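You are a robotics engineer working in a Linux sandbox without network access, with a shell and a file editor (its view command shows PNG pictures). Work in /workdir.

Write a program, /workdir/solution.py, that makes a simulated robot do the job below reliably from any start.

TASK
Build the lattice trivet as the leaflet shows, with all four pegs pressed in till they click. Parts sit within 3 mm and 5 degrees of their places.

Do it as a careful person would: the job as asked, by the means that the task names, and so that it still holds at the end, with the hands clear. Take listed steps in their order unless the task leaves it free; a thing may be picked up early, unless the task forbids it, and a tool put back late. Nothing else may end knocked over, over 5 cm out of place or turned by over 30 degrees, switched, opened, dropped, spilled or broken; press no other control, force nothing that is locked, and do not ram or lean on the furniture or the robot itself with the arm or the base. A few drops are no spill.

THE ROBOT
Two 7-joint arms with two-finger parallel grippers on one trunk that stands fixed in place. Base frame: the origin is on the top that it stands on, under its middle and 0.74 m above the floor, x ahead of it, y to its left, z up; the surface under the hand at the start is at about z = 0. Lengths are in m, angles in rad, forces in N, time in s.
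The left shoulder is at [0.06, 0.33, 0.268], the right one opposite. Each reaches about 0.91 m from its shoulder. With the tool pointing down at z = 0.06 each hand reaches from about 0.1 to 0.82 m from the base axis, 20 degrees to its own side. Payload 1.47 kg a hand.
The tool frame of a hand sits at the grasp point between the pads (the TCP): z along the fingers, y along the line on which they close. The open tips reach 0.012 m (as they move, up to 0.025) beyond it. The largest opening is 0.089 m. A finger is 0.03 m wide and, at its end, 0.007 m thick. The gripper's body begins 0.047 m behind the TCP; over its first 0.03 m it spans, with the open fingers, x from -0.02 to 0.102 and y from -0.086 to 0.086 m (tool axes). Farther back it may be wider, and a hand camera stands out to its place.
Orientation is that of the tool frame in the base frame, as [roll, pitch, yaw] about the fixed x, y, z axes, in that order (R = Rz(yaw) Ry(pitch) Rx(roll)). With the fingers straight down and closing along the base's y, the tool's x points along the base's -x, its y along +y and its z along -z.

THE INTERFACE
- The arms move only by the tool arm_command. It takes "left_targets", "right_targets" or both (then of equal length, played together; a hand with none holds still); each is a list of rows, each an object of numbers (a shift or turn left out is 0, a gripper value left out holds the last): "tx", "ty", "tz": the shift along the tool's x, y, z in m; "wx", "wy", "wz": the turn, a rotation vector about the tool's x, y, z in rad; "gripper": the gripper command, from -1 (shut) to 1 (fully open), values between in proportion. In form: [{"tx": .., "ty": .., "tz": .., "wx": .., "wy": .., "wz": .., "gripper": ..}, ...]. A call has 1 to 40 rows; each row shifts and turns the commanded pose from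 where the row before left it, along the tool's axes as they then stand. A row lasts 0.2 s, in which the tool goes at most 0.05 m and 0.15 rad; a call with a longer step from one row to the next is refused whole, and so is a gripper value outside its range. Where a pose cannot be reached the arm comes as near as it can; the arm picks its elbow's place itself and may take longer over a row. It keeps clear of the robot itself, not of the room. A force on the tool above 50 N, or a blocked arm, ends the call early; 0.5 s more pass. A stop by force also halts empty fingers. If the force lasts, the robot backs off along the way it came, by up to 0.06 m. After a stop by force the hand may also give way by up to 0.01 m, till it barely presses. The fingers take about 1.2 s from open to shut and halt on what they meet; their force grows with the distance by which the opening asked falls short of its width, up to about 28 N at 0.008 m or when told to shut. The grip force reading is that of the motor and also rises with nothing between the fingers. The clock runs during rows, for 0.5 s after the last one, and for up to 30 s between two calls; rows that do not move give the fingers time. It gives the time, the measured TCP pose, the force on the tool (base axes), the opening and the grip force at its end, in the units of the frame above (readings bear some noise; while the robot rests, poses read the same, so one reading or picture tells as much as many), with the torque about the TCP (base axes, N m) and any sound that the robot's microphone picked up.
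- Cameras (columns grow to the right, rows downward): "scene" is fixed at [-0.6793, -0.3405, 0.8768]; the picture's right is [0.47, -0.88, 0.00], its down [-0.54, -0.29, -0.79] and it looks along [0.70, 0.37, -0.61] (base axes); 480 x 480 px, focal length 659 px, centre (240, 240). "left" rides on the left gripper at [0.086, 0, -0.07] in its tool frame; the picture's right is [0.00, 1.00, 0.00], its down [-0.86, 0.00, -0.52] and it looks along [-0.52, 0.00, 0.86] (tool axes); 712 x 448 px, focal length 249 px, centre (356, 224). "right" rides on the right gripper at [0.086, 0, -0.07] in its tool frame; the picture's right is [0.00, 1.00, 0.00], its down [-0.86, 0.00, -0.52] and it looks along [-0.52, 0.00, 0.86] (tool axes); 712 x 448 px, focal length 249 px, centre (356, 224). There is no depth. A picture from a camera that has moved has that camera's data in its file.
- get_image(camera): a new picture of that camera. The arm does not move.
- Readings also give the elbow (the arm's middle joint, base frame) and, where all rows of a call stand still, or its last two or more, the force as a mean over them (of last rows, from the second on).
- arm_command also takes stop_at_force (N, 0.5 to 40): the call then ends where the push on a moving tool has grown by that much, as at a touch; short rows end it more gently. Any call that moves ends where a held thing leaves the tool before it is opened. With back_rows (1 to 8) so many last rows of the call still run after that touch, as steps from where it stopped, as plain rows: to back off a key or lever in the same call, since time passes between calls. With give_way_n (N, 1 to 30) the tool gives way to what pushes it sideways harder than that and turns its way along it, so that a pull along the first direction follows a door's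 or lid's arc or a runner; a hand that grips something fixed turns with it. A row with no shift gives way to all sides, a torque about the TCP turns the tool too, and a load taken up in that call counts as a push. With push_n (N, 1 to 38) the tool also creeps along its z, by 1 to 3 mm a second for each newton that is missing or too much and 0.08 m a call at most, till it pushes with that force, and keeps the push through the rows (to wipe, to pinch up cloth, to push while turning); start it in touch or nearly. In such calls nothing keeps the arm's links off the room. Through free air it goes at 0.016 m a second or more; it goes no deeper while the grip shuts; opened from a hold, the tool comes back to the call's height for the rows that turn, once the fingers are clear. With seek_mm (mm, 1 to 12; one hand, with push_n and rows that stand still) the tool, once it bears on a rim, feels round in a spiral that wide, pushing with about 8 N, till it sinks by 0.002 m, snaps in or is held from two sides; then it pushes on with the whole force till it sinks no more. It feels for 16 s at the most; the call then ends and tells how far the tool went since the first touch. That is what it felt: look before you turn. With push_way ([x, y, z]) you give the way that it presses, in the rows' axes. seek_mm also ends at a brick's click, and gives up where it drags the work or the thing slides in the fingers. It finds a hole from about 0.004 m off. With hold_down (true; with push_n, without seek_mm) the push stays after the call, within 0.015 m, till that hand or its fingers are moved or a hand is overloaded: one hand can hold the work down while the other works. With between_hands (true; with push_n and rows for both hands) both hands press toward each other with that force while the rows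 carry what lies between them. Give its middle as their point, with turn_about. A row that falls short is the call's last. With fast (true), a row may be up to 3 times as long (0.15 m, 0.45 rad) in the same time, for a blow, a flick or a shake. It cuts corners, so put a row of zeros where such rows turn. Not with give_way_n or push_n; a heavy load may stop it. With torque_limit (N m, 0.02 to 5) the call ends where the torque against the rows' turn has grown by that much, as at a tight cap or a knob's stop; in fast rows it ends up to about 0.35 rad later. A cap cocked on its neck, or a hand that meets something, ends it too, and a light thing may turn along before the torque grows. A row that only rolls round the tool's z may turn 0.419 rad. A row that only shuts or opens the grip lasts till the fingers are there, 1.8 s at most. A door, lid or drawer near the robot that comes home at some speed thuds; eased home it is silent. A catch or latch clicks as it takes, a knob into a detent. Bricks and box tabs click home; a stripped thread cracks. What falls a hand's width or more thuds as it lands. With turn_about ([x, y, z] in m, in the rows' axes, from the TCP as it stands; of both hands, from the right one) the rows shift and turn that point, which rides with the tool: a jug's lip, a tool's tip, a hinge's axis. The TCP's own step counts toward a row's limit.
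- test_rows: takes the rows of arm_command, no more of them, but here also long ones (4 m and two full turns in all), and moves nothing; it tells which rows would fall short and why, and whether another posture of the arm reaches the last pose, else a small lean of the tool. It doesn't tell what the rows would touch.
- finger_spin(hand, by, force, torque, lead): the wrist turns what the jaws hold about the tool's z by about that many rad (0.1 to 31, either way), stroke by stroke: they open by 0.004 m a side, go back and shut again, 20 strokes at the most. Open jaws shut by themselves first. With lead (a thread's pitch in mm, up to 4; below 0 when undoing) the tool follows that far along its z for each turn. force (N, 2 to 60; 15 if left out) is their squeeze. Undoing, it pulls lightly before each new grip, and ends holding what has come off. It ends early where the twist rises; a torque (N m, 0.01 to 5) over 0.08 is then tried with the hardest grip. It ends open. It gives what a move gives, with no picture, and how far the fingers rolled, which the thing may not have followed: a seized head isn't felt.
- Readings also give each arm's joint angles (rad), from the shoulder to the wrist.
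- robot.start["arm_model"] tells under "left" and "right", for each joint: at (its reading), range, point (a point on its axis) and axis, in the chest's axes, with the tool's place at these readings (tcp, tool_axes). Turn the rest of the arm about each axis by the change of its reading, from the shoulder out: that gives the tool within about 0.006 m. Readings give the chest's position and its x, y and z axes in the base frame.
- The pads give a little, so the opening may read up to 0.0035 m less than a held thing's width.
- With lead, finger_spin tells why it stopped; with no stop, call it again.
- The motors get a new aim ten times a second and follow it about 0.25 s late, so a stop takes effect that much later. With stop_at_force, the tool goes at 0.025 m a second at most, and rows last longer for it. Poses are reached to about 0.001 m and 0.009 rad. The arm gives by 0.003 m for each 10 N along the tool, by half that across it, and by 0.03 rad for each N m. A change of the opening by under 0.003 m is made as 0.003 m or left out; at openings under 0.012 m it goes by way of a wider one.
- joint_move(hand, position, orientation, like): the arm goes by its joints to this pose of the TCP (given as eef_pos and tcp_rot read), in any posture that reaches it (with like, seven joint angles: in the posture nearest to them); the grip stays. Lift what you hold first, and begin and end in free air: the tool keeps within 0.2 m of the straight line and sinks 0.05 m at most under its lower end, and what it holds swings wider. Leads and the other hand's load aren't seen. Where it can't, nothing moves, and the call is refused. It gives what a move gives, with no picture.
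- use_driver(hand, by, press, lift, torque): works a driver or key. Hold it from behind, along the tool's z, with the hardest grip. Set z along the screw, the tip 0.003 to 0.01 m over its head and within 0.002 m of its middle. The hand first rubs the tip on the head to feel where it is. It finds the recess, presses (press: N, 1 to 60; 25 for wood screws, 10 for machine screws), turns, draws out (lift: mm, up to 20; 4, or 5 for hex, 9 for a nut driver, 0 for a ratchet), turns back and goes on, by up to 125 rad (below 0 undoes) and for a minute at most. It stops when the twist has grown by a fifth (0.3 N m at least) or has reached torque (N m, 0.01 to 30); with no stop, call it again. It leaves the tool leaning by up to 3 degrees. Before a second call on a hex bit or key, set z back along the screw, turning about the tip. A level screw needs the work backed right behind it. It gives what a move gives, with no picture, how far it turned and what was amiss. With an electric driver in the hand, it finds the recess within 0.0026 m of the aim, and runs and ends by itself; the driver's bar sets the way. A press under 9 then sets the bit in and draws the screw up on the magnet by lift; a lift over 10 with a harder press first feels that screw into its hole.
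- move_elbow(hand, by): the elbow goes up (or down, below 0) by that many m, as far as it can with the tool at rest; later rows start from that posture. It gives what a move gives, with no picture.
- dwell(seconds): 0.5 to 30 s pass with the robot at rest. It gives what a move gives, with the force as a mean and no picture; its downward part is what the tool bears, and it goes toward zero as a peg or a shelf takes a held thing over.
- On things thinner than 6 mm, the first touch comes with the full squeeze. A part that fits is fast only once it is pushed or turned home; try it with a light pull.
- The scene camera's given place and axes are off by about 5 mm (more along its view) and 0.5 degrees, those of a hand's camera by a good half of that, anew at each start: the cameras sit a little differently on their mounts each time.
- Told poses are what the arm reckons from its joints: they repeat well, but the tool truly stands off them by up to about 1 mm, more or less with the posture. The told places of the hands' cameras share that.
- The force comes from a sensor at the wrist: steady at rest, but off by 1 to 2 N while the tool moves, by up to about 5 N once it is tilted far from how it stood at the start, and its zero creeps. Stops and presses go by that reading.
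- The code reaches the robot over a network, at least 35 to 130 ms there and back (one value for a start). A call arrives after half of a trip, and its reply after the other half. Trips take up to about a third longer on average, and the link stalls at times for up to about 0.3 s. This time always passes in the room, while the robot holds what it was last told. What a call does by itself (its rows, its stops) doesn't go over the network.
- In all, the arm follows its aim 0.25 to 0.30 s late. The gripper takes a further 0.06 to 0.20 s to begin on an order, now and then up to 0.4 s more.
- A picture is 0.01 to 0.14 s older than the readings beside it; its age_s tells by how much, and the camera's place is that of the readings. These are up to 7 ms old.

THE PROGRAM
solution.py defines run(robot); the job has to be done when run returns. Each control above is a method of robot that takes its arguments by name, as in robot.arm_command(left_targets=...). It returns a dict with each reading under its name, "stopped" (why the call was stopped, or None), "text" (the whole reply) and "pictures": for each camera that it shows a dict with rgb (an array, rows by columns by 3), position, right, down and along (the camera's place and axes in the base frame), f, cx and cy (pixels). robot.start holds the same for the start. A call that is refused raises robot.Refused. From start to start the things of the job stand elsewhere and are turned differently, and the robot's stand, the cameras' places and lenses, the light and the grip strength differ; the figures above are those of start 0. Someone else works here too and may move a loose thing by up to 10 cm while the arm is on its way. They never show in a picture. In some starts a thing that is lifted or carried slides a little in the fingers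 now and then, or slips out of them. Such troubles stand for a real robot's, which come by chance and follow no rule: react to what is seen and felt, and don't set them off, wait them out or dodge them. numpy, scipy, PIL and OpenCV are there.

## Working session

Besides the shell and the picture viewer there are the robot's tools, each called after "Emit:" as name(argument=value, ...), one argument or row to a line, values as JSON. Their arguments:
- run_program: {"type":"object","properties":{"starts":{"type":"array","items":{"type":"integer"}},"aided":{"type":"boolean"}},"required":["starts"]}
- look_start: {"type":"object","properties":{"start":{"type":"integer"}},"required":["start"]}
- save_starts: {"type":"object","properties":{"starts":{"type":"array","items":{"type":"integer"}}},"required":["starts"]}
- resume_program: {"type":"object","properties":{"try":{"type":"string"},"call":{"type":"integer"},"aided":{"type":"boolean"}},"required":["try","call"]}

Start 0 reads:
time: 0.0
left_eef_pos: [0.3789, 0.3498, 0.2966]
left_tcp_rot: [3.14, 0.0, 3.142]
left_wrist_force: [0.0, 0.0, 0.0]
left_wrist_torque: [0.0, 0.0, 0.0]
left_finger_gap: 0.0888
left_gripper_force: 0.0
left_joint angles: [1.023, -0.846, -0.75, 2.311, -0.538, 1.531, -2.648]
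left_elbow: [-0.0111, 0.514, 0.491]
right_eef_pos: [0.4622, -0.0226, 0.3491]
right_tcp_rot: [3.142, -0.002, -3.14]
right_wrist_force: [0.0, 0.0, 0.0]
right_wrist_torque: [0.0, 0.0, 0.0]
right_finger_gap: 0.0888
right_gripper_force: 0.0
right_joint angles: [0.419, 0.103, 0.251, 1.574, -0.024, 1.468, -2.471]
right_elbow: [0.1281, -0.2851, 0.554]
chest position: [0.0, 0.0, 0.2679]
chest axes: [[1.0, 0.0, 0.0], [0.0, 1.0, 0.0], [0.0, 0.0, 1.0]]
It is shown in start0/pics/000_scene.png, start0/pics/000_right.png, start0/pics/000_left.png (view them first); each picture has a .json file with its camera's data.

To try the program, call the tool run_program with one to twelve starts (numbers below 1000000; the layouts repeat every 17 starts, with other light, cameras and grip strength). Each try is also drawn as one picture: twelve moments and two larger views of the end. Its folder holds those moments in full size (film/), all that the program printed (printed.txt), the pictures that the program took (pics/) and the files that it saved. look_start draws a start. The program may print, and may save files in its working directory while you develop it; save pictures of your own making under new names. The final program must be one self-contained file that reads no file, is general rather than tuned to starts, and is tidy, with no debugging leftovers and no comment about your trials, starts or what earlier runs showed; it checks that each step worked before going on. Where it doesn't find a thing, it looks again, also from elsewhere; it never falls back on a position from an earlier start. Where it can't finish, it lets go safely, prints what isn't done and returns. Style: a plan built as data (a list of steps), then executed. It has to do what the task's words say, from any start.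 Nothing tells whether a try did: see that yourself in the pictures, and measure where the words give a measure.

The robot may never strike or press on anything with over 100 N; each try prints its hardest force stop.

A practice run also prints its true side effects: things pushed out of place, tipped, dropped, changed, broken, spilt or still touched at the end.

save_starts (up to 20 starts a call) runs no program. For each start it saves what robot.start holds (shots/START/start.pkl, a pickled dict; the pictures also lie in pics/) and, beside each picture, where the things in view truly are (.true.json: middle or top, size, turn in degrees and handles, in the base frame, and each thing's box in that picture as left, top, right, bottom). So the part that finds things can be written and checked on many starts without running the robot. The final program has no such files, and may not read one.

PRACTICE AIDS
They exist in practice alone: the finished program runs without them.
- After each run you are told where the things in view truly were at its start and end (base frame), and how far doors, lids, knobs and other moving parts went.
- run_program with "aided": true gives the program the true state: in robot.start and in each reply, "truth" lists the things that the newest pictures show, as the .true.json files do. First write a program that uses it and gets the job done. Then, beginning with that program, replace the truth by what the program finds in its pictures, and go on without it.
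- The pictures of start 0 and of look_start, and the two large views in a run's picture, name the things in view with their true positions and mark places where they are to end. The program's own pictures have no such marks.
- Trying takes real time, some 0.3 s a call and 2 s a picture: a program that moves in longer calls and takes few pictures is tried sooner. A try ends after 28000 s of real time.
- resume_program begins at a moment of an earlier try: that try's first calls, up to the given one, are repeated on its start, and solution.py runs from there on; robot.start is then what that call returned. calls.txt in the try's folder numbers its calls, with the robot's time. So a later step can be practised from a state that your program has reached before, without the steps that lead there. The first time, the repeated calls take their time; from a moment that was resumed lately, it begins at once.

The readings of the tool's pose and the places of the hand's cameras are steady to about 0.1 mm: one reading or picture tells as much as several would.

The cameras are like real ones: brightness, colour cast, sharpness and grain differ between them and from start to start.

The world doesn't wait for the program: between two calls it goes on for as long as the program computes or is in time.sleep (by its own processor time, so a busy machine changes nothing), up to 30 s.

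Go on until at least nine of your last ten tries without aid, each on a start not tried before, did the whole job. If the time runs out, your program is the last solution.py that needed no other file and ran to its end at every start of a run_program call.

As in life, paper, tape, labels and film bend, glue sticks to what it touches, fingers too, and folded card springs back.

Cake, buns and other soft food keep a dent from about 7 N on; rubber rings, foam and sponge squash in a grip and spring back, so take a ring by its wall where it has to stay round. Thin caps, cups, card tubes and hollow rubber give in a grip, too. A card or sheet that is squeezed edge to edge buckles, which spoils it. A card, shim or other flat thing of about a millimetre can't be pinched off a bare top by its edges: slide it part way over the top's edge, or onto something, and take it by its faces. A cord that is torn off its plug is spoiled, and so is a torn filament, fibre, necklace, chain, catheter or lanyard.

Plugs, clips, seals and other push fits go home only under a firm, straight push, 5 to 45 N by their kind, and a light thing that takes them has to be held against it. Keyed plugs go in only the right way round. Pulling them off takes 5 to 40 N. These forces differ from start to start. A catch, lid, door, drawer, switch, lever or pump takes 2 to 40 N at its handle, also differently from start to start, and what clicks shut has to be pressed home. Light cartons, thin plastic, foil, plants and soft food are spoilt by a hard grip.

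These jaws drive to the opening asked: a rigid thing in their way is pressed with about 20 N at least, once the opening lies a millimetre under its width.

```bash
cd /workdir; ls -laR . | head -50; cat start0/pics/*.json; nproc; free -g; python3 -c "import numpy, scipy, cv2, PIL; print(numpy.__version__, scipy.__version__, cv2.__version__, PIL.__version__)"; python3 --version
```

```text
.:
total 16
drwxr-xr-x  4 agent agent 4096 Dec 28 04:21 .
drwxr-xr-x 22 root  root  4096 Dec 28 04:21 ..
drwxr-xr-x  2 agent agent 4096 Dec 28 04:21 pics
drwxr-xr-x  3 agent agent 4096 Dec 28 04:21 start0

./pics:
total 8
drwxr-xr-x 2 agent agent 4096 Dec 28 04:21 .
drwxr-xr-x 4 agent agent 4096 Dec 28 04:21 ..

./start0:
total 12
drwxr-xr-x 3 agent agent 4096 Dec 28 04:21 .
drwxr-xr-x 4 agent agent 4096 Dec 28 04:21 ..
drwxr-xr-x 2 agent agent 4096 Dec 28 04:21 pics

./start0/pics:
total 1316
drwxr-xr-x 2 agent agent   4096 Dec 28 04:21 .
drwxr-xr-x 3 agent agent   4096 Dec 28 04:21 ..
-rw-r--r-- 1 agent agent    195 Jan  1  1970 000_left.json
-rw-r--r-- 1 agent agent 459914 Jan  1  1970 000_left.png
-rw-r--r-- 1 agent agent    195 Jan  1  1970 000_right.json
-rw-r--r-- 1 agent agent 503945 Jan  1  1970 000_right.png
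-rw-r--r-- 1 agent agent    195 Jan  1  1970 000_scene.json
-rw-r--r-- 1 agent agent 353892 Jan  1  1970 000_scene.png
{"position": [0.2925, 0.3506, 0.3677], "right": [0.0001, 1.0, 0.0006], "down": [0.8559, -0.0004, 0.5172], "along": [0.5172, 0.0004, -0.8559], "f": 248.6, "cx": 356.0, "cy": 224.0, "age_s": 0.039}{"position": [0.376, -0.0233, 0.4198], "right": [-0.0014, 1.0, 0.0001], "down": [0.8564, 0.0011, 0.5165], "along": [0.5165, 0.0008, -0.8564], "f": 248.6, "cx": 356.0, "cy": 224.0, "age_s": 0.047}{"position": [-0.6793, -0.3405, 0.8768], "right": [0.4712, -0.882, 0.0], "down": [-0.5366, -0.2867, -0.7937], "along": [0.7, 0.374, -0.6083], "f": 659.4, "cx": 240.0, "cy": 240.0, "age_s": 0.084}2
               total        used        free      shared  buff/cache   available
Mem:               3           0           3           0           0           3
Swap:              0           0           0
2.3.5 1.16.1 4.12.0 12.3.0
Python 3.13.15
```

View /workdir/start0/pics/000_scene.png

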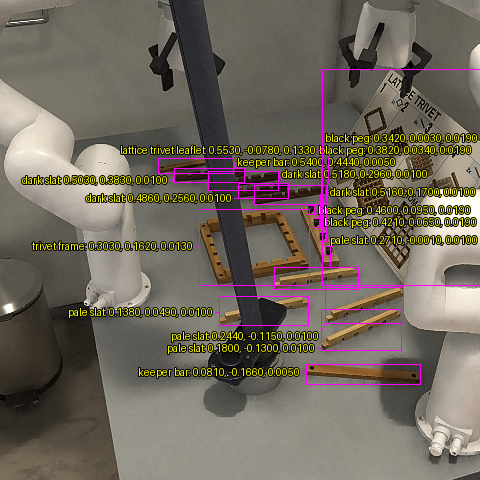

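View /workdir/start0/pics/000_right.png

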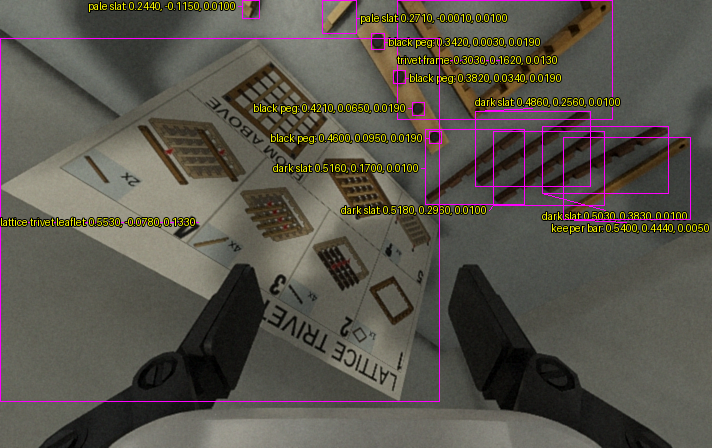

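View /workdir/start0/pics/000_left.png

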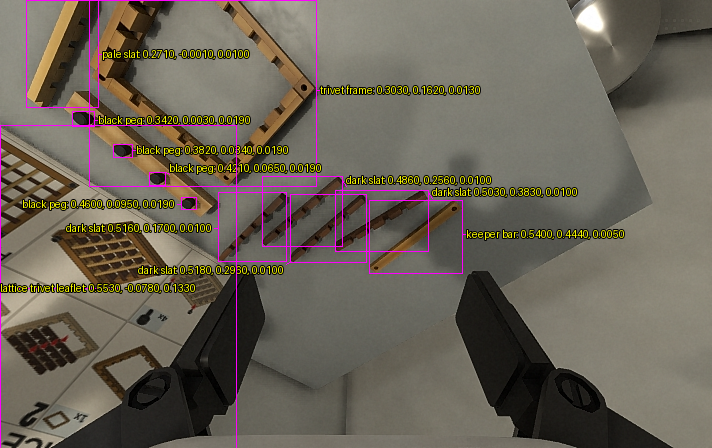

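Emit:
save_starts(
  starts=[0,1,2,3,4,5,6,7,8,9,10,11,12,13,14,15,16],
)

```text
shots/0: start.pkl, pics/000_scene.true.json, pics/000_right.true.json, pics/000_left.true.json
shots/1: start.pkl, pics/000_scene.true.json, pics/000_right.true.json, pics/000_left.true.json
shots/2: start.pkl, pics/000_scene.true.json, pics/000_right.true.json, pics/000_left.true.json
shots/3: start.pkl, pics/000_scene.true.json, pics/000_right.true.json, pics/000_left.true.json
shots/4: start.pkl, pics/000_scene.true.json, pics/000_right.true.json, pics/000_left.true.json
shots/5: start.pkl, pics/000_scene.true.json, pics/000_right.true.json, pics/000_left.true.json
shots/6: start.pkl, pics/000_scene.true.json, pics/000_right.true.json, pics/000_left.true.json
shots/7: start.pkl, pics/000_scene.true.json, pics/000_right.true.json, pics/000_left.true.json
shots/8: start.pkl, pics/000_scene.true.json, pics/000_right.true.json, pics/000_left.true.json
shots/9: start.pkl, pics/000_scene.true.json, pics/000_right.true.json, pics/000_left.true.json
shots/10: start.pkl, pics/000_scene.true.json, pics/000_right.true.json, pics/000_left.true.json
shots/11: start.pkl, pics/000_scene.true.json, pics/000_right.true.json, pics/000_left.true.json
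shots/12: start.pkl, pics/000_scene.true.json, pics/000_right.true.json, pics/000_left.true.json
shots/13: start.pkl, pics/000_scene.true.json, pics/000_right.true.json, pics/000_left.true.json
shots/14: start.pkl, pics/000_scene.true.json, pics/000_right.true.json, pics/000_left.true.json
shots/15: start.pkl, pics/000_scene.true.json, pics/000_right.true.json, pics/000_left.true.json
shots/16: start.pkl, pics/000_scene.true.json, pics/000_right.true.json, pics/000_left.true.json
```

```bash
cd /workdir; ls -R shots | head -40; cat shots/0/pics/*.true.json | head -150
```

```text
shots:
0
1
10
11
12
13
14
15
16
2
3
4
5
6
7
8
9

shots/0:
pics
start.pkl

shots/0/pics:
000_left.json
000_left.png
000_left.true.json
000_right.json
000_right.png
000_right.true.json
000_scene.json
000_scene.png
000_scene.true.json

shots/1:
pics
start.pkl

shots/1/pics:
000_left.json
{"time_s": 0.0, "things": [{"name": "trivet frame", "centre": [0.303, 0.162, 0.013], "size": [0.19, 0.19, 0.026], "yaw": -138.0, "tilt": 0, "foot_top_z": [0.0, 0.026], "box": [89, 0, 316, 186]}, {"name": "dark slat", "centre": [0.516, 0.17, 0.01], "size": [0.173, 0.009, 0.02], "yaw": -47.0, "tilt": 0, "foot_top_z": [0.0, 0.02], "box": [218, 192, 286, 261]}, {"name": "pale slat", "centre": [0.271, -0.001, 0.01], "size": [0.173, 0.009, 0.02], "yaw": -49.0, "tilt": 0, "foot_top_z": [0.0, 0.02], "box": [26, 0, 98, 107]}, {"name": "dark slat", "centre": [0.486, 0.256, 0.01], "size": [0.173, 0.009, 0.02], "yaw": -50.0, "tilt": 0, "foot_top_z": [0.0, 0.02], "box": [262, 176, 342, 246]}, {"name": "pale slat", "centre": [0.138, 0.049, 0.01], "size": [0.173, 0.009, 0.02], "yaw": -45.0, "tilt": 0, "foot_top_z": [0.0, 0.02]}, {"name": "dark slat", "centre": [0.518, 0.296, 0.01], "size": [0.173, 0.009, 0.02], "yaw": -47.0, "tilt":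 0, "foot_top_z": [0.0, 0.02], "box": [290, 194, 366, 262]}, {"name": "pale slat", "centre": [0.244, -0.115, 0.01], "size": [0.173, 0.009, 0.02], "yaw": -37.0, "tilt": 0, "foot_top_z": [0.0, 0.02]}, {"name": "dark slat", "centre": [0.503, 0.383, 0.01], "size": [0.173, 0.009, 0.02], "yaw": -54.0, "tilt": 0, "foot_top_z": [0.0, 0.02], "box": [335, 190, 428, 251]}, {"name": "pale slat", "centre": [0.18, -0.13, 0.01], "size": [0.173, 0.009, 0.02], "yaw": -33.0, "tilt": 0, "foot_top_z": [0.0, 0.02]}, {"name": "keeper bar", "centre": [0.54, 0.444, 0.005], "size": [0.19, 0.017, 0.01], "yaw": -44.0, "tilt": 0, "foot_top_z": [0.0, 0.01], "box": [369, 200, 462, 273]}, {"name": "keeper bar", "centre": [0.081, -0.166, 0.005], "size": [0.19, 0.017, 0.01], "yaw": -68.0, "tilt": 0, "foot_top_z": [0.0, 0.01]}, {"name": "black peg", "centre": [0.46, 0.095, 0.019], "size": [0.016, 0.016, 0.03], "yaw": -142.0, "tilt": 0, "foot_top_z": [0.004, 0.034], "box": [181, 197, 196, 209]}, {"name": "black peg", "centre": [0.421, 0.065, 0.019], "size": [0.016, 0.016, 0.03], "yaw": -142.0, "tilt": 0, "foot_top_z": [0.004, 0.034], "box": [149, 172, 165, 185]}, {"name": "black peg", "centre": [0.382, 0.034, 0.019], "size": [0.016, 0.016, 0.03], "yaw": -142.0, "tilt": 0, "foot_top_z": [0.004, 0.034], "box": [113, 144, 132, 157]}, {"name": "black peg", "centre": [0.342, 0.003, 0.019], "size": [0.016, 0.016, 0.03], "yaw": -142.0, "tilt": 0, "foot_top_z": [0.004, 0.034], "box": [72, 111, 94, 126]}, {"name": "lattice trivet leaflet", "centre": [0.553, -0.078, 0.133], "size": [0.42, 0.193, 0.265], "yaw": -135.0, "tilt": 0, "foot_top_z": [0.0, 0.265], "box": [0, 125, 236, 448]}]}{"time_s": 0.0, "things": [{"name": "trivet frame", "centre": [0.303, 0.162, 0.013], "size": [0.19, 0.19, 0.026], "yaw": -138.0, "tilt":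 0, "foot_top_z": [0.0, 0.026], "box": [397, 0, 612, 119]}, {"name": "dark slat", "centre": [0.516, 0.17, 0.01], "size": [0.173, 0.009, 0.02], "yaw": -47.0, "tilt": 0, "foot_top_z": [0.0, 0.02], "box": [425, 129, 524, 204]}, {"name": "pale slat", "centre": [0.271, -0.001, 0.01], "size": [0.173, 0.009, 0.02], "yaw": -49.0, "tilt": 0, "foot_top_z": [0.0, 0.02], "box": [322, 0, 356, 33]}, {"name": "dark slat", "centre": [0.486, 0.256, 0.01], "size": [0.173, 0.009, 0.02], "yaw": -50.0, "tilt": 0, "foot_top_z": [0.0, 0.02], "box": [475, 111, 590, 186]}, {"name": "pale slat", "centre": [0.138, 0.049, 0.01], "size": [0.173, 0.009, 0.02], "yaw": -45.0, "tilt": 0, "foot_top_z": [0.0, 0.02]}, {"name": "dark slat", "centre": [0.518, 0.296, 0.01], "size": [0.173, 0.009, 0.02], "yaw": -47.0, "tilt": 0, "foot_top_z": [0.0, 0.02], "box": [493, 131, 604, 205]}, {"name": "pale slat", "centre": [0.244, -0.115, 0.01], "size": [0.173, 0.009, 0.02], "yaw": -37.0, "tilt": 0, "foot_top_z": [0.0, 0.02], "box": [242, 0, 259, 18]}, {"name": "dark slat", "centre": [0.503, 0.383, 0.01], "size": [0.173, 0.009, 0.02], "yaw": -54.0, "tilt": 0, "foot_top_z": [0.0, 0.02], "box": [542, 126, 668, 193]}, {"name": "pale slat", "centre": [0.18, -0.13, 0.01], "size": [0.173, 0.009, 0.02], "yaw": -33.0, "tilt": 0, "foot_top_z": [0.0, 0.02]}, {"name": "keeper bar", "centre": [0.54, 0.444, 0.005], "size": [0.19, 0.017, 0.01], "yaw": -44.0, "tilt": 0, "foot_top_z": [0.0, 0.01], "box": [563, 137, 690, 219]}, {"name": "keeper bar", "centre": [0.081, -0.166, 0.005], "size": [0.19, 0.017, 0.01], "yaw": -68.0, "tilt": 0, "foot_top_z": [0.0, 0.01]}, {"name": "black peg", "centre": [0.46, 0.095, 0.019], "size": [0.016, 0.016, 0.03], "yaw": -142.0, "tilt": 0, "foot_top_z": [0.004, 0.034], "box": [429, 131, 441, 143]}, {"name":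 "black peg", "centre": [0.421, 0.065, 0.019], "size": [0.016, 0.016, 0.03], "yaw": -142.0, "tilt": 0, "foot_top_z": [0.004, 0.034], "box": [412, 102, 424, 115]}, {"name": "black peg", "centre": [0.382, 0.034, 0.019], "size": [0.016, 0.016, 0.03], "yaw": -142.0, "tilt": 0, "foot_top_z": [0.004, 0.034], "box": [393, 70, 405, 83]}, {"name": "black peg", "centre": [0.342, 0.003, 0.019], "size": [0.016, 0.016, 0.03], "yaw": -142.0, "tilt": 0, "foot_top_z": [0.004, 0.034], "box": [371, 33, 384, 49]}, {"name": "lattice trivet leaflet", "centre": [0.553, -0.078, 0.133], "size": [0.42, 0.193, 0.265], "yaw": -135.0, "tilt": 0, "foot_top_z": [0.0, 0.265], "box": [0, 38, 439, 401]}]}{"time_s": 0.0, "things": [{"name": "trivet frame", "centre": [0.303, 0.162, 0.013], "size": [0.19, 0.19, 0.026], "yaw": -138.0, "tilt": 0, "foot_top_z": [0.0, 0.026], "box": [199, 209, 309, 285]}, {"name": "dark slat", "centre": [0.516, 0.17, 0.01], "size": [0.173, 0.009, 0.02], "yaw": -47.0, "tilt": 0, "foot_top_z": [0.0, 0.02], "box": [254, 185, 326, 204]}, {"name": "pale slat", "centre": [0.271, -0.001, 0.01], "size": [0.173, 0.009, 0.02], "yaw": -49.0, "tilt": 0, "foot_top_z": [0.0, 0.02], "box": [274, 267, 358, 289]}, {"name": "dark slat", "centre": [0.486, 0.256, 0.01], "size": [0.173, 0.009, 0.02], "yaw": -50.0, "tilt": 0, "foot_top_z": [0.0, 0.02], "box": [238, 183, 288, 198]}, {"name": "pale slat", "centre": [0.138, 0.049, 0.01], "size": [0.173, 0.009, 0.02], "yaw": -45.0, "tilt": 0, "foot_top_z": [0.0, 0.02], "box": [219, 296, 308, 325]}, {"name": "dark slat", "centre": [0.518, 0.296, 0.01], "size": [0.173, 0.009, 0.02], "yaw": -47.0, "tilt": 0, "foot_top_z": [0.0, 0.02], "box": [208, 171, 278, 190]}, {"name": "pale slat", "centre": [0.244, -0.115, 0.01], "size": [0.173, 0.009, 0.02], "yaw":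 -37.0, "tilt": 0, "foot_top_z": [0.0, 0.02], "box": [325, 287, 403, 323]}, {"name": "dark slat", "centre": [0.503, 0.383, 0.01], "size": [0.173, 0.009, 0.02], "yaw": -54.0, "tilt": 0, "foot_top_z": [0.0, 0.02], "box": [174, 168, 244, 182]}, {"name": "pale slat", "centre": [0.18, -0.13, 0.01], "size": [0.173, 0.009, 0.02], "yaw": -33.0, "tilt": 0, "foot_top_z": [0.0, 0.02], "box": [321, 309, 401, 350]}, {"name": "keeper bar", "centre": [0.54, 0.444, 0.005], "size": [0.19, 0.017, 0.01], "yaw": -44.0, "tilt": 0, "foot_top_z": [0.0, 0.01], "box": [158, 158, 233, 173]}, {"name": "keeper bar", "centre": [0.081, -0.166, 0.005], "size": [0.19, 0.017, 0.01], "yaw": -68.0, "tilt": 0, "foot_top_z": [0.0, 0.01], "box": [306, 364, 420, 384]}, {"name": "black peg", "centre": [0.46, 0.095, 0.019], "size": [0.016, 0.016, 0.03], "yaw": -142.0, "tilt": 0, "foot_top_z": [0.004, 0.034], "box": [307, 205, 314, 214]}, {"name": "black peg", "centre": [0.421, 0.065, 0.019], "size": [0.016, 0.016, 0.03], "yaw": -142.0, "tilt": 0, "foot_top_z": [0.004, 0.034], "box": [313, 218, 320, 227]}, {"name": "black peg", "centre": [0.382, 0.034, 0.019], "size": [0.016, 0.016, 0.03], "yaw": -142.0, "tilt": 0, "foot_top_z": [0.004, 0.034], "box": [319, 232, 326, 241]}, {"name": "black peg", "centre": [0.342, 0.003, 0.019], "size": [0.016, 0.016, 0.03], "yaw": -142.0, "tilt": 0, "foot_top_z": [0.004, 0.034], "box": [325, 246, 333, 255]}, {"name": "lattice trivet leaflet", "centre": [0.553, -0.078, 0.133], "size": [0.42, 0.193, 0.265], "yaw": -135.0, "tilt": 0, "foot_top_z": [0.0, 0.265], "box": [322, 69, 480, 285]}]}
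```

```bash
cd /workdir; mkdir -p dev; cat > dev/show.py <<'E'
import json, pickle, numpy as np
from PIL import Image
for s in range(17):
    t=json.load(open(f'shots/{s}/pics/000_scene.true.json'))['things']
    print('---',s)
    for x in sorted(t,key=lambda x:x['name']): print('  ',x['name'],x['centre'],x['size'],x['yaw'],x['tilt'], [k for k in x if k not in('name','centre','size','yaw','tilt','foot_top_z','box')] or '')
E
python3 dev/show.py; python3 -c "
import pickle
d=pickle.load(open('shots/0/start.pkl','rb'))
for k,v in d.items():
    if k!='pictures': print(k,v)
"
```

```text
--- 0
   black peg [0.46, 0.095, 0.019] [0.016, 0.016, 0.03] -142.0 0 
   black peg [0.421, 0.065, 0.019] [0.016, 0.016, 0.03] -142.0 0 
   black peg [0.382, 0.034, 0.019] [0.016, 0.016, 0.03] -142.0 0 
   black peg [0.342, 0.003, 0.019] [0.016, 0.016, 0.03] -142.0 0 
   dark slat [0.516, 0.17, 0.01] [0.173, 0.009, 0.02] -47.0 0 
   dark slat [0.486, 0.256, 0.01] [0.173, 0.009, 0.02] -50.0 0 
   dark slat [0.518, 0.296, 0.01] [0.173, 0.009, 0.02] -47.0 0 
   dark slat [0.503, 0.383, 0.01] [0.173, 0.009, 0.02] -54.0 0 
   keeper bar [0.54, 0.444, 0.005] [0.19, 0.017, 0.01] -44.0 0 
   keeper bar [0.081, -0.166, 0.005] [0.19, 0.017, 0.01] -68.0 0 
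   lattice trivet leaflet [0.553, -0.078, 0.133] [0.42, 0.193, 0.265] -135.0 0 
   pale slat [0.271, -0.001, 0.01] [0.173, 0.009, 0.02] -49.0 0 
   pale slat [0.138, 0.049, 0.01] [0.173, 0.009, 0.02] -45.0 0 
   pale slat [0.244, -0.115, 0.01] [0.173, 0.009, 0.02] -37.0 0 
   pale slat [0.18, -0.13, 0.01] [0.173, 0.009, 0.02] -33.0 0 
   trivet frame [0.303, 0.162, 0.013] [0.19, 0.19, 0.026] -138.0 0 
--- 1
   black peg [0.461, 0.123, 0.019] [0.016, 0.016, 0.03] -141.0 0 
   black peg [0.421, 0.092, 0.019] [0.016, 0.016, 0.03] -141.0 0 
   black peg [0.382, 0.06, 0.019] [0.016, 0.016, 0.03] -141.0 0 
   black peg [0.343, 0.029, 0.019] [0.016, 0.016, 0.03] -141.0 0 
   dark slat [0.304, 0.328, 0.01] [0.173, 0.009, 0.02] -47.0 0 
   dark slat [0.491, 0.228, 0.01] [0.173, 0.009, 0.02] -60.0 0 
   dark slat [0.476, 0.334, 0.01] [0.173, 0.009, 0.02] -45.0 0 
   dark slat [0.484, 0.395, 0.01] [0.173, 0.009, 0.02] -39.0 0 
   keeper bar [0.528, 0.45, 0.005] [0.19, 0.017, 0.01] -44.0 0 
   keeper bar [0.098, -0.144, 0.005] [0.19, 0.017, 0.01] -68.0 0 
   lattice trivet leaflet [0.551, -0.005, 0.133] [0.42, 0.193, 0.265] -132.0 0 
   pale slat [0.181, 0.056, 0.01] [0.173, 0.009, 0.02] -42.0 0 
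   pale slat [0.236, -0.053, 0.01] [0.173, 0.009, 0.02] -47.0 0 
   pale slat [0.083, 0.083, 0.01] [0.173, 0.009, 0.02] -34.0 0 
   pale slat [0.168, -0.095, 0.01] [0.173, 0.009, 0.02] -49.0 0 
   trivet frame [0.267, 0.173, 0.013] [0.19, 0.19, 0.026] -147.0 0 
--- 2
   black peg [0.39, -0.033, 0.019] [0.016, 0.016, 0.03] -140.0 0 
   black peg [0.351, -0.065, 0.019] [0.016, 0.016, 0.03] -140.0 0 
   black peg [0.313, -0.096, 0.019] [0.016, 0.016, 0.03] -140.0 0 
   black peg [0.274, -0.128, 0.019] [0.016, 0.016, 0.03] -140.0 0 
   dark slat [0.442, 0.159, 0.01] [0.173, 0.009, 0.02] -56.0 0 
   dark slat [0.364, 0.31, 0.01] [0.173, 0.009, 0.02] -46.0 0 
   dark slat [0.497, 0.235, 0.01] [0.173, 0.009, 0.02] -46.0 0 
   dark slat [0.415, 0.377, 0.01] [0.173, 0.009, 0.02] -50.0 0 
   keeper bar [0.613, 0.285, 0.005] [0.19, 0.017, 0.01] -68.0 0 
   keeper bar [-0.01, -0.129, 0.005] [0.19, 0.017, 0.01] -57.0 0 
   lattice trivet leaflet [0.529, -0.131, 0.133] [0.42, 0.193, 0.265] -133.0 0 
   pale slat [0.171, -0.013, 0.01] [0.173, 0.009, 0.02] -40.0 0 
   pale slat [0.14, -0.052, 0.01] [0.173, 0.009, 0.02] -49.0 0 
   pale slat [0.12, -0.096, 0.01] [0.173, 0.009, 0.02] -42.0 0 
   pale slat [0.087, -0.134, 0.01] [0.173, 0.009, 0.02] -56.0 0 
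   trivet frame [0.262, 0.12, 0.013] [0.19, 0.19, 0.026] -121.0 0 
--- 3
   black peg [0.473, 0.028, 0.019] [0.016, 0.016, 0.03] -144.0 0 
   black peg [0.433, -0.001, 0.019] [0.016, 0.016, 0.03] -144.0 0 
   black peg [0.392, -0.031, 0.019] [0.016, 0.016, 0.03] -144.0 0 
   black peg [0.352, -0.061, 0.019] [0.016, 0.016, 0.03] -144.0 0 
   dark slat [0.406, 0.184, 0.01] [0.173, 0.009, 0.02] -31.0 0 
   dark slat [0.418, 0.261, 0.01] [0.173, 0.009, 0.02] -41.0 0 
   dark slat [0.475, 0.265, 0.01] [0.173, 0.009, 0.02] -48.0 0 
   dark slat [0.521, 0.282, 0.01] [0.173, 0.009, 0.02] -42.0 0 
   keeper bar [0.544, 0.358, 0.005] [0.19, 0.017, 0.01] -26.0 0 
   keeper bar [0.042, -0.154, 0.005] [0.19, 0.017, 0.01] -65.0 0 
   lattice trivet leaflet [0.56, -0.083, 0.133] [0.42, 0.193, 0.265] -136.0 0 
   pale slat [0.196, -0.041, 0.01] [0.173, 0.009, 0.02] -46.0 0 
   pale slat [0.159, -0.078, 0.01] [0.173, 0.009, 0.02] -45.0 0 
   pale slat [0.146, -0.12, 0.01] [0.173, 0.009, 0.02] -47.0 0 
   pale slat [0.094, -0.115, 0.01] [0.173, 0.009, 0.02] -45.0 0 
   trivet frame [0.257, 0.103, 0.013] [0.19, 0.19, 0.026] -146.0 0 
--- 4
   black peg [0.493, 0.089, 0.019] [0.016, 0.016, 0.03] -135.0 0 
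   black peg [0.457, 0.054, 0.019] [0.016, 0.016, 0.03] -135.0 0 
   black peg [0.421, 0.018, 0.019] [0.016, 0.016, 0.03] -135.0 0 
   black peg [0.386, -0.017, 0.019] [0.016, 0.016, 0.03] -135.0 0 
   dark slat [0.392, 0.219, 0.01] [0.173, 0.009, 0.02] -51.0 0 
   dark slat [0.434, 0.25, 0.01] [0.173, 0.009, 0.02] -47.0 0 
   dark slat [0.438, 0.298, 0.01] [0.173, 0.009, 0.02] -52.0 0 
   dark slat [0.464, 0.335, 0.01] [0.173, 0.009, 0.02] -49.0 0 
   keeper bar [0.589, 0.332, 0.005] [0.19, 0.017, 0.01] -67.0 0 
   keeper bar [0.098, -0.218, 0.005] [0.19, 0.017, 0.01] -68.0 0 
   lattice trivet leaflet [0.558, -0.06, 0.133] [0.42, 0.193, 0.265] -133.0 0 
   pale slat [0.176, -0.009, 0.01] [0.173, 0.009, 0.02] -43.0 0 
   pale slat [0.188, -0.088, 0.01] [0.173, 0.009, 0.02] -36.0 0 
   pale slat [0.121, -0.094, 0.01] [0.173, 0.009, 0.02] -40.0 0 
   pale slat [0.108, -0.13, 0.01] [0.173, 0.009, 0.02] -45.0 0 
   trivet frame [0.275, 0.1, 0.013] [0.19, 0.19, 0.026] -118.0 0 
--- 5
   black peg [0.475, 0.051, 0.019] [0.016, 0.016, 0.03] -146.0 0 
   black peg [0.434, 0.023, 0.019] [0.016, 0.016, 0.03] -146.0 0 
   black peg [0.393, -0.006, 0.019] [0.016, 0.016, 0.03] -146.0 0 
   black peg [0.352, -0.034, 0.019] [0.016, 0.016, 0.03] -146.0 0 
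   dark slat [0.438, 0.237, 0.01] [0.173, 0.009, 0.02] -45.0 0 
   dark slat [0.412, 0.321, 0.01] [0.173, 0.009, 0.02] -49.0 0 
   dark slat [0.463, 0.338, 0.01] [0.173, 0.009, 0.02] -52.0 0 
   dark slat [0.523, 0.335, 0.01] [0.173, 0.009, 0.02] -49.0 0 
   keeper bar [0.547, 0.398, 0.005] [0.19, 0.017, 0.01] -50.0 0 
   keeper bar [0.098, -0.153, 0.005] [0.19, 0.017, 0.01] -21.0 0 
   lattice trivet leaflet [0.551, -0.083, 0.133] [0.42, 0.193, 0.265] -136.0 0 
   pale slat [0.206, 0.035, 0.01] [0.173, 0.009, 0.02] -44.0 0 
   pale slat [0.198, -0.038, 0.01] [0.173, 0.009, 0.02] -50.0 0 
   pale slat [0.202, -0.111, 0.01] [0.173, 0.009, 0.02] -44.0 0 
   pale slat [0.129, -0.08, 0.01] [0.173, 0.009, 0.02] -45.0 0 
   trivet frame [0.314, 0.167, 0.013] [0.19, 0.19, 0.026] -125.0 0 
--- 6
   black peg [0.429, 0.011, 0.019] [0.016, 0.016, 0.03] -142.0 0 
   black peg [0.389, -0.02, 0.019] [0.016, 0.016, 0.03] -142.0 0 
   black peg [0.35, -0.051, 0.019] [0.016, 0.016, 0.03] -142.0 0 
   black peg [0.311, -0.081, 0.019] [0.016, 0.016, 0.03] -142.0 0 
   dark slat [0.405, 0.176, 0.01] [0.173, 0.009, 0.02] -59.0 0 
   dark slat [0.441, 0.229, 0.01] [0.173, 0.009, 0.02] -43.0 0 
   dark slat [0.533, 0.185, 0.01] [0.173, 0.009, 0.02] -42.0 0 
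   dark slat [0.501, 0.28, 0.01] [0.173, 0.009, 0.02] -39.0 0 
   keeper bar [0.503, 0.351, 0.005] [0.19, 0.017, 0.01] -52.0 0 
   keeper bar [0.08, -0.199, 0.005] [0.19, 0.017, 0.01] -67.0 0 
   lattice trivet leaflet [0.496, -0.157, 0.133] [0.42, 0.193, 0.265] -138.0 0 
   pale slat [0.162, 0.025, 0.01] [0.173, 0.009, 0.02] -48.0 0 
   pale slat [0.114, -0.013, 0.01] [0.173, 0.009, 0.02] -47.0 0 
   pale slat [0.132, -0.096, 0.01] [0.173, 0.009, 0.02] -51.0 0 
   pale slat [0.093, -0.112, 0.01] [0.173, 0.009, 0.02] -49.0 0 
   trivet frame [0.257, 0.116, 0.013] [0.19, 0.19, 0.026] -143.0 0 
--- 7
   black peg [0.445, 0.017, 0.019] [0.016, 0.016, 0.03] -147.0 0 
   black peg [0.403, -0.01, 0.019] [0.016, 0.016, 0.03] -147.0 0 
   black peg [0.362, -0.038, 0.019] [0.016, 0.016, 0.03] -147.0 0 
   black peg [0.32, -0.066, 0.019] [0.016, 0.016, 0.03] -147.0 0 
   dark slat [0.42, 0.25, 0.01] [0.173, 0.009, 0.02] -40.0 0 
   dark slat [0.455, 0.269, 0.01] [0.173, 0.009, 0.02] -46.0 0 
   dark slat [0.474, 0.311, 0.01] [0.173, 0.009, 0.02] -48.0 0 
   dark slat [0.606, 0.278, 0.01] [0.173, 0.009, 0.02] -42.0 0 
   keeper bar [0.508, 0.462, 0.005] [0.19, 0.017, 0.01] -74.0 0 
   keeper bar [0.073, -0.156, 0.005] [0.19, 0.017, 0.01] -17.0 0 
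   lattice trivet leaflet [0.501, -0.144, 0.133] [0.42, 0.193, 0.265] -130.0 0 
   pale slat [0.147, 0.072, 0.01] [0.173, 0.009, 0.02] -42.0 0 
   pale slat [0.208, -0.05, 0.01] [0.173, 0.009, 0.02] -50.0 0 
   pale slat [0.15, -0.048, 0.01] [0.173, 0.009, 0.02] -45.0 0 
   pale slat [0.138, -0.109, 0.01] [0.173, 0.009, 0.02] -47.0 0 
   trivet frame [0.32, 0.134, 0.013] [0.19, 0.19, 0.026] -141.0 0 
--- 8
   black peg [0.406, -0.021, 0.019] [0.016, 0.016, 0.03] -132.0 0 
   black peg [0.372, -0.058, 0.019] [0.016, 0.016, 0.03] -132.0 0 
   black peg [0.339, -0.095, 0.019] [0.016, 0.016, 0.03] -132.0 0 
   black peg [0.305, -0.132, 0.019] [0.016, 0.016, 0.03] -132.0 0 
   dark slat [0.331, 0.252, 0.01] [0.173, 0.009, 0.02] -32.0 0 
   dark slat [0.405, 0.274, 0.01] [0.173, 0.009, 0.02] -48.0 0 
   dark slat [0.495, 0.253, 0.01] [0.173, 0.009, 0.02] -44.0 0 
   dark slat [0.537, 0.261, 0.01] [0.173, 0.009, 0.02] -42.0 0 
   keeper bar [0.636, 0.249, 0.005] [0.19, 0.017, 0.01] -32.0 0 
   keeper bar [0.064, -0.218, 0.005] [0.19, 0.017, 0.01] -47.0 0 
   lattice trivet leaflet [0.521, -0.15, 0.133] [0.42, 0.193, 0.265] -135.0 0 
   pale slat [0.175, -0.018, 0.01] [0.173, 0.009, 0.02] -46.0 0 
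   pale slat [0.148, -0.049, 0.01] [0.173, 0.009, 0.02] -45.0 0 
   pale slat [0.115, -0.09, 0.01] [0.173, 0.009, 0.02] -44.0 0 
   pale slat [0.101, -0.161, 0.01] [0.173, 0.009, 0.02] -39.0 0 
   trivet frame [0.27, 0.091, 0.013] [0.19, 0.19, 0.026] -122.0 0 
--- 9
   black peg [0.391, -0.015, 0.019] [0.016, 0.016, 0.03] -137.0 0 
   black peg [0.354, -0.049, 0.019] [0.016, 0.016, 0.03] -137.0 0 
   black peg [0.317, -0.083, 0.019] [0.016, 0.016, 0.03] -137.0 0 
   black peg [0.281, -0.117, 0.019] [0.016, 0.016, 0.03] -137.0 0 
   dark slat [0.339, 0.242, 0.01] [0.173, 0.009, 0.02] -30.0 0 
   dark slat [0.485, 0.179, 0.01] [0.173, 0.009, 0.02] -39.0 0 
   dark slat [0.464, 0.256, 0.01] [0.173, 0.009, 0.02] -48.0 0 
   dark slat [0.449, 0.355, 0.01] [0.173, 0.009, 0.02] -48.0 0 
   keeper bar [0.583, 0.341, 0.005] [0.19, 0.017, 0.01] -23.0 0 
   keeper bar [-0.01, -0.097, 0.005] [0.19, 0.017, 0.01] -44.0 0 
   lattice trivet leaflet [0.552, -0.087, 0.133] [0.42, 0.193, 0.265] -140.0 0 
   pale slat [0.183, -0.014, 0.01] [0.173, 0.009, 0.02] -38.0 0 
   pale slat [0.146, -0.037, 0.01] [0.173, 0.009, 0.02] -47.0 0 
   pale slat [0.121, -0.102, 0.01] [0.173, 0.009, 0.02] -44.0 0 
   pale slat [0.093, -0.125, 0.01] [0.173, 0.009, 0.02] -43.0 0 
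   trivet frame [0.263, 0.107, 0.013] [0.19, 0.19, 0.026] -127.0 0 
--- 10
   black peg [0.475, 0.066, 0.019] [0.016, 0.016, 0.03] -136.0 0 
   black peg [0.438, 0.032, 0.019] [0.016, 0.016, 0.03] -136.0 0 
   black peg [0.402, -0.003, 0.019] [0.016, 0.016, 0.03] -136.0 0 
   black peg [0.366, -0.037, 0.019] [0.016, 0.016, 0.03] -136.0 0 
   dark slat [0.403, 0.2, 0.01] [0.173, 0.009, 0.02] -44.0 0 
   dark slat [0.454, 0.211, 0.01] [0.173, 0.009, 0.02] -45.0 0 
   dark slat [0.504, 0.227, 0.01] [0.173, 0.009, 0.02] -41.0 0 
   dark slat [0.555, 0.246, 0.01] [0.173, 0.009, 0.02] -37.0 0 
   keeper bar [0.595, 0.287, 0.005] [0.19, 0.017, 0.01] -56.0 0 
   keeper bar [0.085, -0.185, 0.005] [0.19, 0.017, 0.01] -36.0 0 
   lattice trivet leaflet [0.545, -0.08, 0.133] [0.42, 0.193, 0.265] -138.0 0 
   pale slat [0.215, -0.017, 0.01] [0.173, 0.009, 0.02] -38.0 0 
   pale slat [0.147, -0.019, 0.01] [0.173, 0.009, 0.02] -47.0 0 
   pale slat [0.136, -0.077, 0.01] [0.173, 0.009, 0.02] -49.0 0 
   pale slat [0.135, -0.136, 0.01] [0.173, 0.009, 0.02] -41.0 0 
   trivet frame [0.3, 0.1, 0.013] [0.19, 0.19, 0.026] -123.0 0 
--- 11
   black peg [0.455, 0.081, 0.019] [0.016, 0.016, 0.03] -136.0 0 
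   black peg [0.42, 0.046, 0.019] [0.016, 0.016, 0.03] -136.0 0 
   black peg [0.384, 0.011, 0.019] [0.016, 0.016, 0.03] -136.0 0 
   black peg [0.348, -0.023, 0.019] [0.016, 0.016, 0.03] -136.0 0 
   dark slat [0.413, 0.247, 0.01] [0.173, 0.009, 0.02] -49.0 0 
   dark slat [0.393, 0.338, 0.01] [0.173, 0.009, 0.02] -49.0 0 
   dark slat [0.553, 0.213, 0.01] [0.173, 0.009, 0.02] -18.0 0 
   dark slat [0.532, 0.323, 0.01] [0.173, 0.009, 0.02] -45.0 0 
   keeper bar [0.598, 0.356, 0.005] [0.19, 0.017, 0.01] -25.0 0 
   keeper bar [0.163, -0.166, 0.005] [0.19, 0.017, 0.01] -43.0 0 
   lattice trivet leaflet [0.574, -0.06, 0.133] [0.42, 0.193, 0.265] -138.0 0 
   pale slat [0.204, 0.056, 0.01] [0.173, 0.009, 0.02] -35.0 0 
   pale slat [0.217, -0.038, 0.01] [0.173, 0.009, 0.02] -40.0 0 
   pale slat [0.177, -0.074, 0.01] [0.173, 0.009, 0.02] -42.0 0 
   pale slat [0.131, -0.07, 0.01] [0.173, 0.009, 0.02] -44.0 0 
   trivet frame [0.301, 0.151, 0.013] [0.19, 0.19, 0.026] -136.0 0 
--- 12
   black peg [0.356, 0.193, 0.019] [0.016, 0.016, 0.03] -84.0 0 
   black peg [0.361, 0.143, 0.019] [0.016, 0.016, 0.03] -84.0 0 
   black peg [0.366, 0.093, 0.019] [0.016, 0.016, 0.03] -84.0 0 
   black peg [0.371, 0.044, 0.019] [0.016, 0.016, 0.03] -84.0 0 
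   dark slat [0.233, 0.355, 0.01] [0.173, 0.009, 0.02] -14.0 0 
   dark slat [0.2, 0.429, 0.01] [0.173, 0.009, 0.02] -4.0 0 
   dark slat [0.175, 0.473, 0.01] [0.173, 0.009, 0.02] -4.0 0 
   dark slat [0.193, 0.503, 0.01] [0.173, 0.009, 0.02] 0.0 0 
   keeper bar [0.126, 0.573, 0.005] [0.19, 0.017, 0.01] -24.0 0 
   keeper bar [0.108, -0.153, 0.005] [0.19, 0.017, 0.01] -25.0 0 
   lattice trivet leaflet [0.507, 0.225, 0.133] [0.42, 0.193, 0.265] -88.0 0 
   pale slat [0.201, 0.059, 0.01] [0.173, 0.009, 0.02] 3.0 0 
   pale slat [0.199, 0.02, 0.01] [0.173, 0.009, 0.02] -3.0 0 
   pale slat [0.178, -0.02, 0.01] [0.173, 0.009, 0.02] 4.0 0 
   pale slat [0.168, -0.067, 0.01] [0.173, 0.009, 0.02] -2.0 0 
   trivet frame [0.207, 0.187, 0.013] [0.19, 0.19, 0.026] -90.0 0 
--- 13
   black peg [0.464, 0.128, 0.019] [0.016, 0.016, 0.03] -136.0 0 
   black peg [0.428, 0.093, 0.019] [0.016, 0.016, 0.03] -136.0 0 
   black peg [0.392, 0.058, 0.019] [0.016, 0.016, 0.03] -136.0 0 
   black peg [0.356, 0.023, 0.019] [0.016, 0.016, 0.03] -136.0 0 
   dark slat [0.385, 0.265, 0.01] [0.173, 0.009, 0.02] -52.0 0 
   dark slat [0.364, 0.349, 0.01] [0.173, 0.009, 0.02] -45.0 0 
   dark slat [0.445, 0.354, 0.01] [0.173, 0.009, 0.02] -43.0 0 
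   dark slat [0.446, 0.406, 0.01] [0.173, 0.009, 0.02] -45.0 0 
   keeper bar [0.516, 0.456, 0.005] [0.19, 0.017, 0.01] -32.0 0 
   keeper bar [0.136, -0.158, 0.005] [0.19, 0.017, 0.01] -48.0 0 
   lattice trivet leaflet [0.527, -0.054, 0.133] [0.42, 0.193, 0.265] -131.0 0 
   pale slat [0.146, 0.08, 0.01] [0.173, 0.009, 0.02] -41.0 0 
   pale slat [0.159, 0.003, 0.01] [0.173, 0.009, 0.02] -47.0 0 
   pale slat [0.107, 0.002, 0.01] [0.173, 0.009, 0.02] -46.0 0 
   pale slat [0.147, -0.1, 0.01] [0.173, 0.009, 0.02] -51.0 0 
   trivet frame [0.267, 0.162, 0.013] [0.19, 0.19, 0.026] -124.0 0 
--- 14
   black peg [0.535, 0.146, 0.019] [0.016, 0.016, 0.03] -131.0 0 
   black peg [0.503, 0.108, 0.019] [0.016, 0.016, 0.03] -131.0 0 
   black peg [0.47, 0.07, 0.019] [0.016, 0.016, 0.03] -131.0 0 
   black peg [0.438, 0.032, 0.019] [0.016, 0.016, 0.03] -131.0 0 
   dark slat [0.412, 0.25, 0.01] [0.173, 0.009, 0.02] -41.0 0 
   dark slat [0.422, 0.305, 0.01] [0.173, 0.009, 0.02] -52.0 0 
   dark slat [0.523, 0.284, 0.01] [0.173, 0.009, 0.02] -51.0 0 
   dark slat [0.611, 0.283, 0.01] [0.173, 0.009, 0.02] -34.0 0 
   keeper bar [0.592, 0.404, 0.005] [0.19, 0.017, 0.01] -29.0 0 
   keeper bar [0.089, -0.179, 0.005] [0.19, 0.017, 0.01] -78.0 0 
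   pale slat [0.236, 0.02, 0.01] [0.173, 0.009, 0.02] -45.0 0 
   pale slat [0.183, -0.005, 0.01] [0.173, 0.009, 0.02] -47.0 0 
   pale slat [0.087, 0.029, 0.01] [0.173, 0.009, 0.02] -47.0 0 
   pale slat [0.192, -0.145, 0.01] [0.173, 0.009, 0.02] -39.0 0 
   peg block [0.486, 0.089, 0.009] [0.2, 0.032, 0.018] -131.0 0 
   trivet frame [0.305, 0.154, 0.013] [0.19, 0.19, 0.026] -150.0 0 
--- 15
   black peg [0.407, -0.014, 0.019] [0.016, 0.016, 0.03] -135.0 0 
   black peg [0.372, -0.049, 0.019] [0.016, 0.016, 0.03] -135.0 0 
   black peg [0.336, -0.084, 0.019] [0.016, 0.016, 0.03] -135.0 0 
   black peg [0.301, -0.119, 0.019] [0.016, 0.016, 0.03] -135.0 0 
   dark slat [0.429, 0.17, 0.01] [0.173, 0.009, 0.02] -38.0 0 
   dark slat [0.42, 0.239, 0.01] [0.173, 0.009, 0.02] -42.0 0 
   dark slat [0.473, 0.268, 0.01] [0.173, 0.009, 0.02] -41.0 0 
   dark slat [0.498, 0.293, 0.01] [0.173, 0.009, 0.02] -46.0 0 
   keeper bar [0.548, 0.355, 0.005] [0.19, 0.017, 0.01] -12.0 0 
   keeper bar [0.044, -0.156, 0.005] [0.19, 0.017, 0.01] -48.0 0 
   lattice trivet leaflet [0.57, -0.048, 0.133] [0.42, 0.193, 0.265] -136.0 0 
   pale slat [0.193, -0.017, 0.01] [0.173, 0.009, 0.02] -32.0 0 
   pale slat [0.144, -0.05, 0.01] [0.173, 0.009, 0.02] -42.0 0 
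   pale slat [0.152, -0.126, 0.01] [0.173, 0.009, 0.02] -41.0 0 
   pale slat [0.088, -0.122, 0.01] [0.173, 0.009, 0.02] -48.0 0 
   trivet frame [0.301, 0.094, 0.013] [0.19, 0.19, 0.026] -123.0 0 
--- 16
   black peg [0.411, 0.024, 0.019] [0.016, 0.016, 0.03] -127.0 0 
   black peg [0.38, -0.016, 0.019] [0.016, 0.016, 0.03] -127.0 0 
   black peg [0.35, -0.056, 0.019] [0.016, 0.016, 0.03] -127.0 0 
   black peg [0.32, -0.096, 0.019] [0.016, 0.016, 0.03] -127.0 0 
   dark slat [0.451, 0.2, 0.01] [0.173, 0.009, 0.02] -36.0 0 
   dark slat [0.498, 0.235, 0.01] [0.173, 0.009, 0.02] -52.0 0 
   dark slat [0.533, 0.259, 0.01] [0.173, 0.009, 0.02] -50.0 0 
   dark slat [0.563, 0.33, 0.01] [0.173, 0.009, 0.02] -34.0 0 
   keeper bar [0.55, 0.436, 0.005] [0.19, 0.017, 0.01] -40.0 0 
   keeper bar [0.176, -0.179, 0.005] [0.19, 0.017, 0.01] -41.0 0 
   pale slat [0.209, 0.022, 0.01] [0.173, 0.009, 0.02] -41.0 0 
   pale slat [0.188, -0.028, 0.01] [0.173, 0.009, 0.02] -41.0 0 
   pale slat [0.139, -0.032, 0.01] [0.173, 0.009, 0.02] -48.0 0 
   pale slat [0.14, -0.081, 0.01] [0.173, 0.009, 0.02] -41.0 0 
   peg block [0.365, -0.036, 0.009] [0.2, 0.032, 0.018] -127.0 0 
   trivet frame [0.291, 0.133, 0.013] [0.19, 0.19, 0.026] -142.0 0 
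stopped None
text time: 0.0
left_eef_pos: [0.3789, 0.3498, 0.2966]
left_tcp_rot: [3.14, 0.0, 3.142]
left_wrist_force: [0.0, 0.0, 0.0]
left_wrist_torque: [0.0, 0.0, 0.0]
left_finger_gap: 0.0888
left_gripper_force: 0.0
left_joint angles: [1.023, -0.846, -0.75, 2.311, -0.538, 1.531, -2.648]
left_elbow: [-0.0111, 0.514, 0.491]
right_eef_pos: [0.4622, -0.0226, 0.3491]
right_tcp_rot: [3.142, -0.002, -3.14]
right_wrist_force: [0.0, 0.0, 0.0]
right_wrist_torque: [0.0, 0.0, 0.0]
right_finger_gap: 0.0888
right_gripper_force: 0.0
right_joint angles: [0.419, 0.103, 0.251, 1.574, -0.024, 1.468, -2.471]
right_elbow: [0.1281, -0.2851, 0.554]
chest position: [0.0, 0.0, 0.2679]
chest axes: [[1.0, 0.0, 0.0], [0.0, 1.0, 0.0], [0.0, 0.0, 1.0]]
time 0.0
left_eef_pos [0.3789, 0.3498, 0.2966]
left_tcp_rot [3.14, 0.0, 3.142]
left_wrist_force [0.0, 0.0, 0.0]
left_wrist_torque [0.0, 0.0, 0.0]
left_finger_gap 0.0888
left_gripper_force 0.0
left_joint angles [1.023, -0.846, -0.75, 2.311, -0.538, 1.531, -2.648]
left_elbow [-0.0111, 0.514, 0.491]
right_eef_pos [0.4622, -0.0226, 0.3491]
right_tcp_rot [3.142, -0.002, -3.14]
right_wrist_force [0.0, 0.0, 0.0]
right_wrist_torque [0.0, 0.0, 0.0]
right_finger_gap 0.0888
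right_gripper_force 0.0
right_joint angles [0.419, 0.103, 0.251, 1.574, -0.024, 1.468, -2.471]
right_elbow [0.1281, -0.2851, 0.554]
chest position [0.0, 0.0, 0.2679]
chest axes [[1.0, 0.0, 0.0], [0.0, 1.0, 0.0], [0.0, 0.0, 1.0]]
arm_model {'left': {'at': [1.02189, -0.84701, -0.74979, 2.31047, -0.53739, 1.52996, -2.64819], 'range': [[-3.05433, 3.05433], [-2.02458, 2.05949], [-3.05433, 3.05433], [-0.05236, 3.15905], [-3.05433, 3.05433], [-1.65806, 3.10669], [-3.05433, 3.05433]], 'point': [[0.06, 0.33, 0.0], [0.06, 0.33, 0.0], [-0.0546, 0.5173, 0.1941], [-0.0108, 0.5143, 0.2228], [0.3118, 0.3856, 0.2753], [0.3118, 0.3856, 0.2753], [0.3787, 0.3497, 0.1783]], 'axis': [[0.0, 0.0, -1.0], [0.8531, 0.5217, 0.0], [0.391, -0.6393, -0.6622], [0.3889, 0.7668, -0.5107], [-0.8798, 0.4736, 0.0412], [0.474, 0.8805, 0.0008], [0.0, -0.0009, 1.0]], 'slides': [False, False, False, False, False, False, False], 'tcp': [0.3787, 0.3498, 0.0285], 'tool_axes': [[-1.0, 0.0004, 0.0], [0.0004, 1.0, 0.0009], [0.0, 0.0009, -1.0]]}, 'right': {'at': [0.41853, 0.10263, 0.25115, 1.57499, -0.02443, 1.468, -2.47174], 'range': [[-3.05433, 3.05433], [-2.02458, 2.05949], [-3.05433, 3.05433], [-0.05236, 3.15905], [-3.05433, 3.05433], [-1.65806, 3.10669], [-3.05433, 3.05433]], 'point': [[0.06, -0.33, 0.0], [0.06, -0.33, 0.0], [0.0874, -0.3178, 0.2915], [0.1283, -0.2853, 0.2863], [0.4027, -0.0701, 0.328], [0.4027, -0.0701, 0.328], [0.4621, -0.0228, 0.2309]], 'axis': [[0.0, 0.0, 1.0], [-0.4064, 0.9137, 0.0], [0.0936, 0.0416, 0.9947], [-0.6195, 0.7846, 0.0254], [0.779, 0.6184, -0.1033], [-0.6217, 0.7833, 0.0011], [-0.0012, 0.0004, -1.0]], 'slides': [False, False, False, False, False, False, False], 'tcp': [0.4619, -0.0227, 0.0811], 'tool_axes': [[-1.0, -0.001, 0.0012], [-0.001, 1.0, 0.0004], [-0.0012, 0.0004, -1.0]]}}
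```

```bash
cd /workdir; python3 -c "
from PIL import Image
for k,(a,b) in enumerate([(0,9),(9,17)]):
    W=Image.new('RGB',(1440,1440))
    for i,s in enumerate(range(a,b)):
        W.paste(Image.open(f'shots/{s}/pics/000_scene.png'),((i%3)*480,(i//3)*480))
    W.save(f'dev/scenes{k}.png')
"
```

```text
(no output)
```

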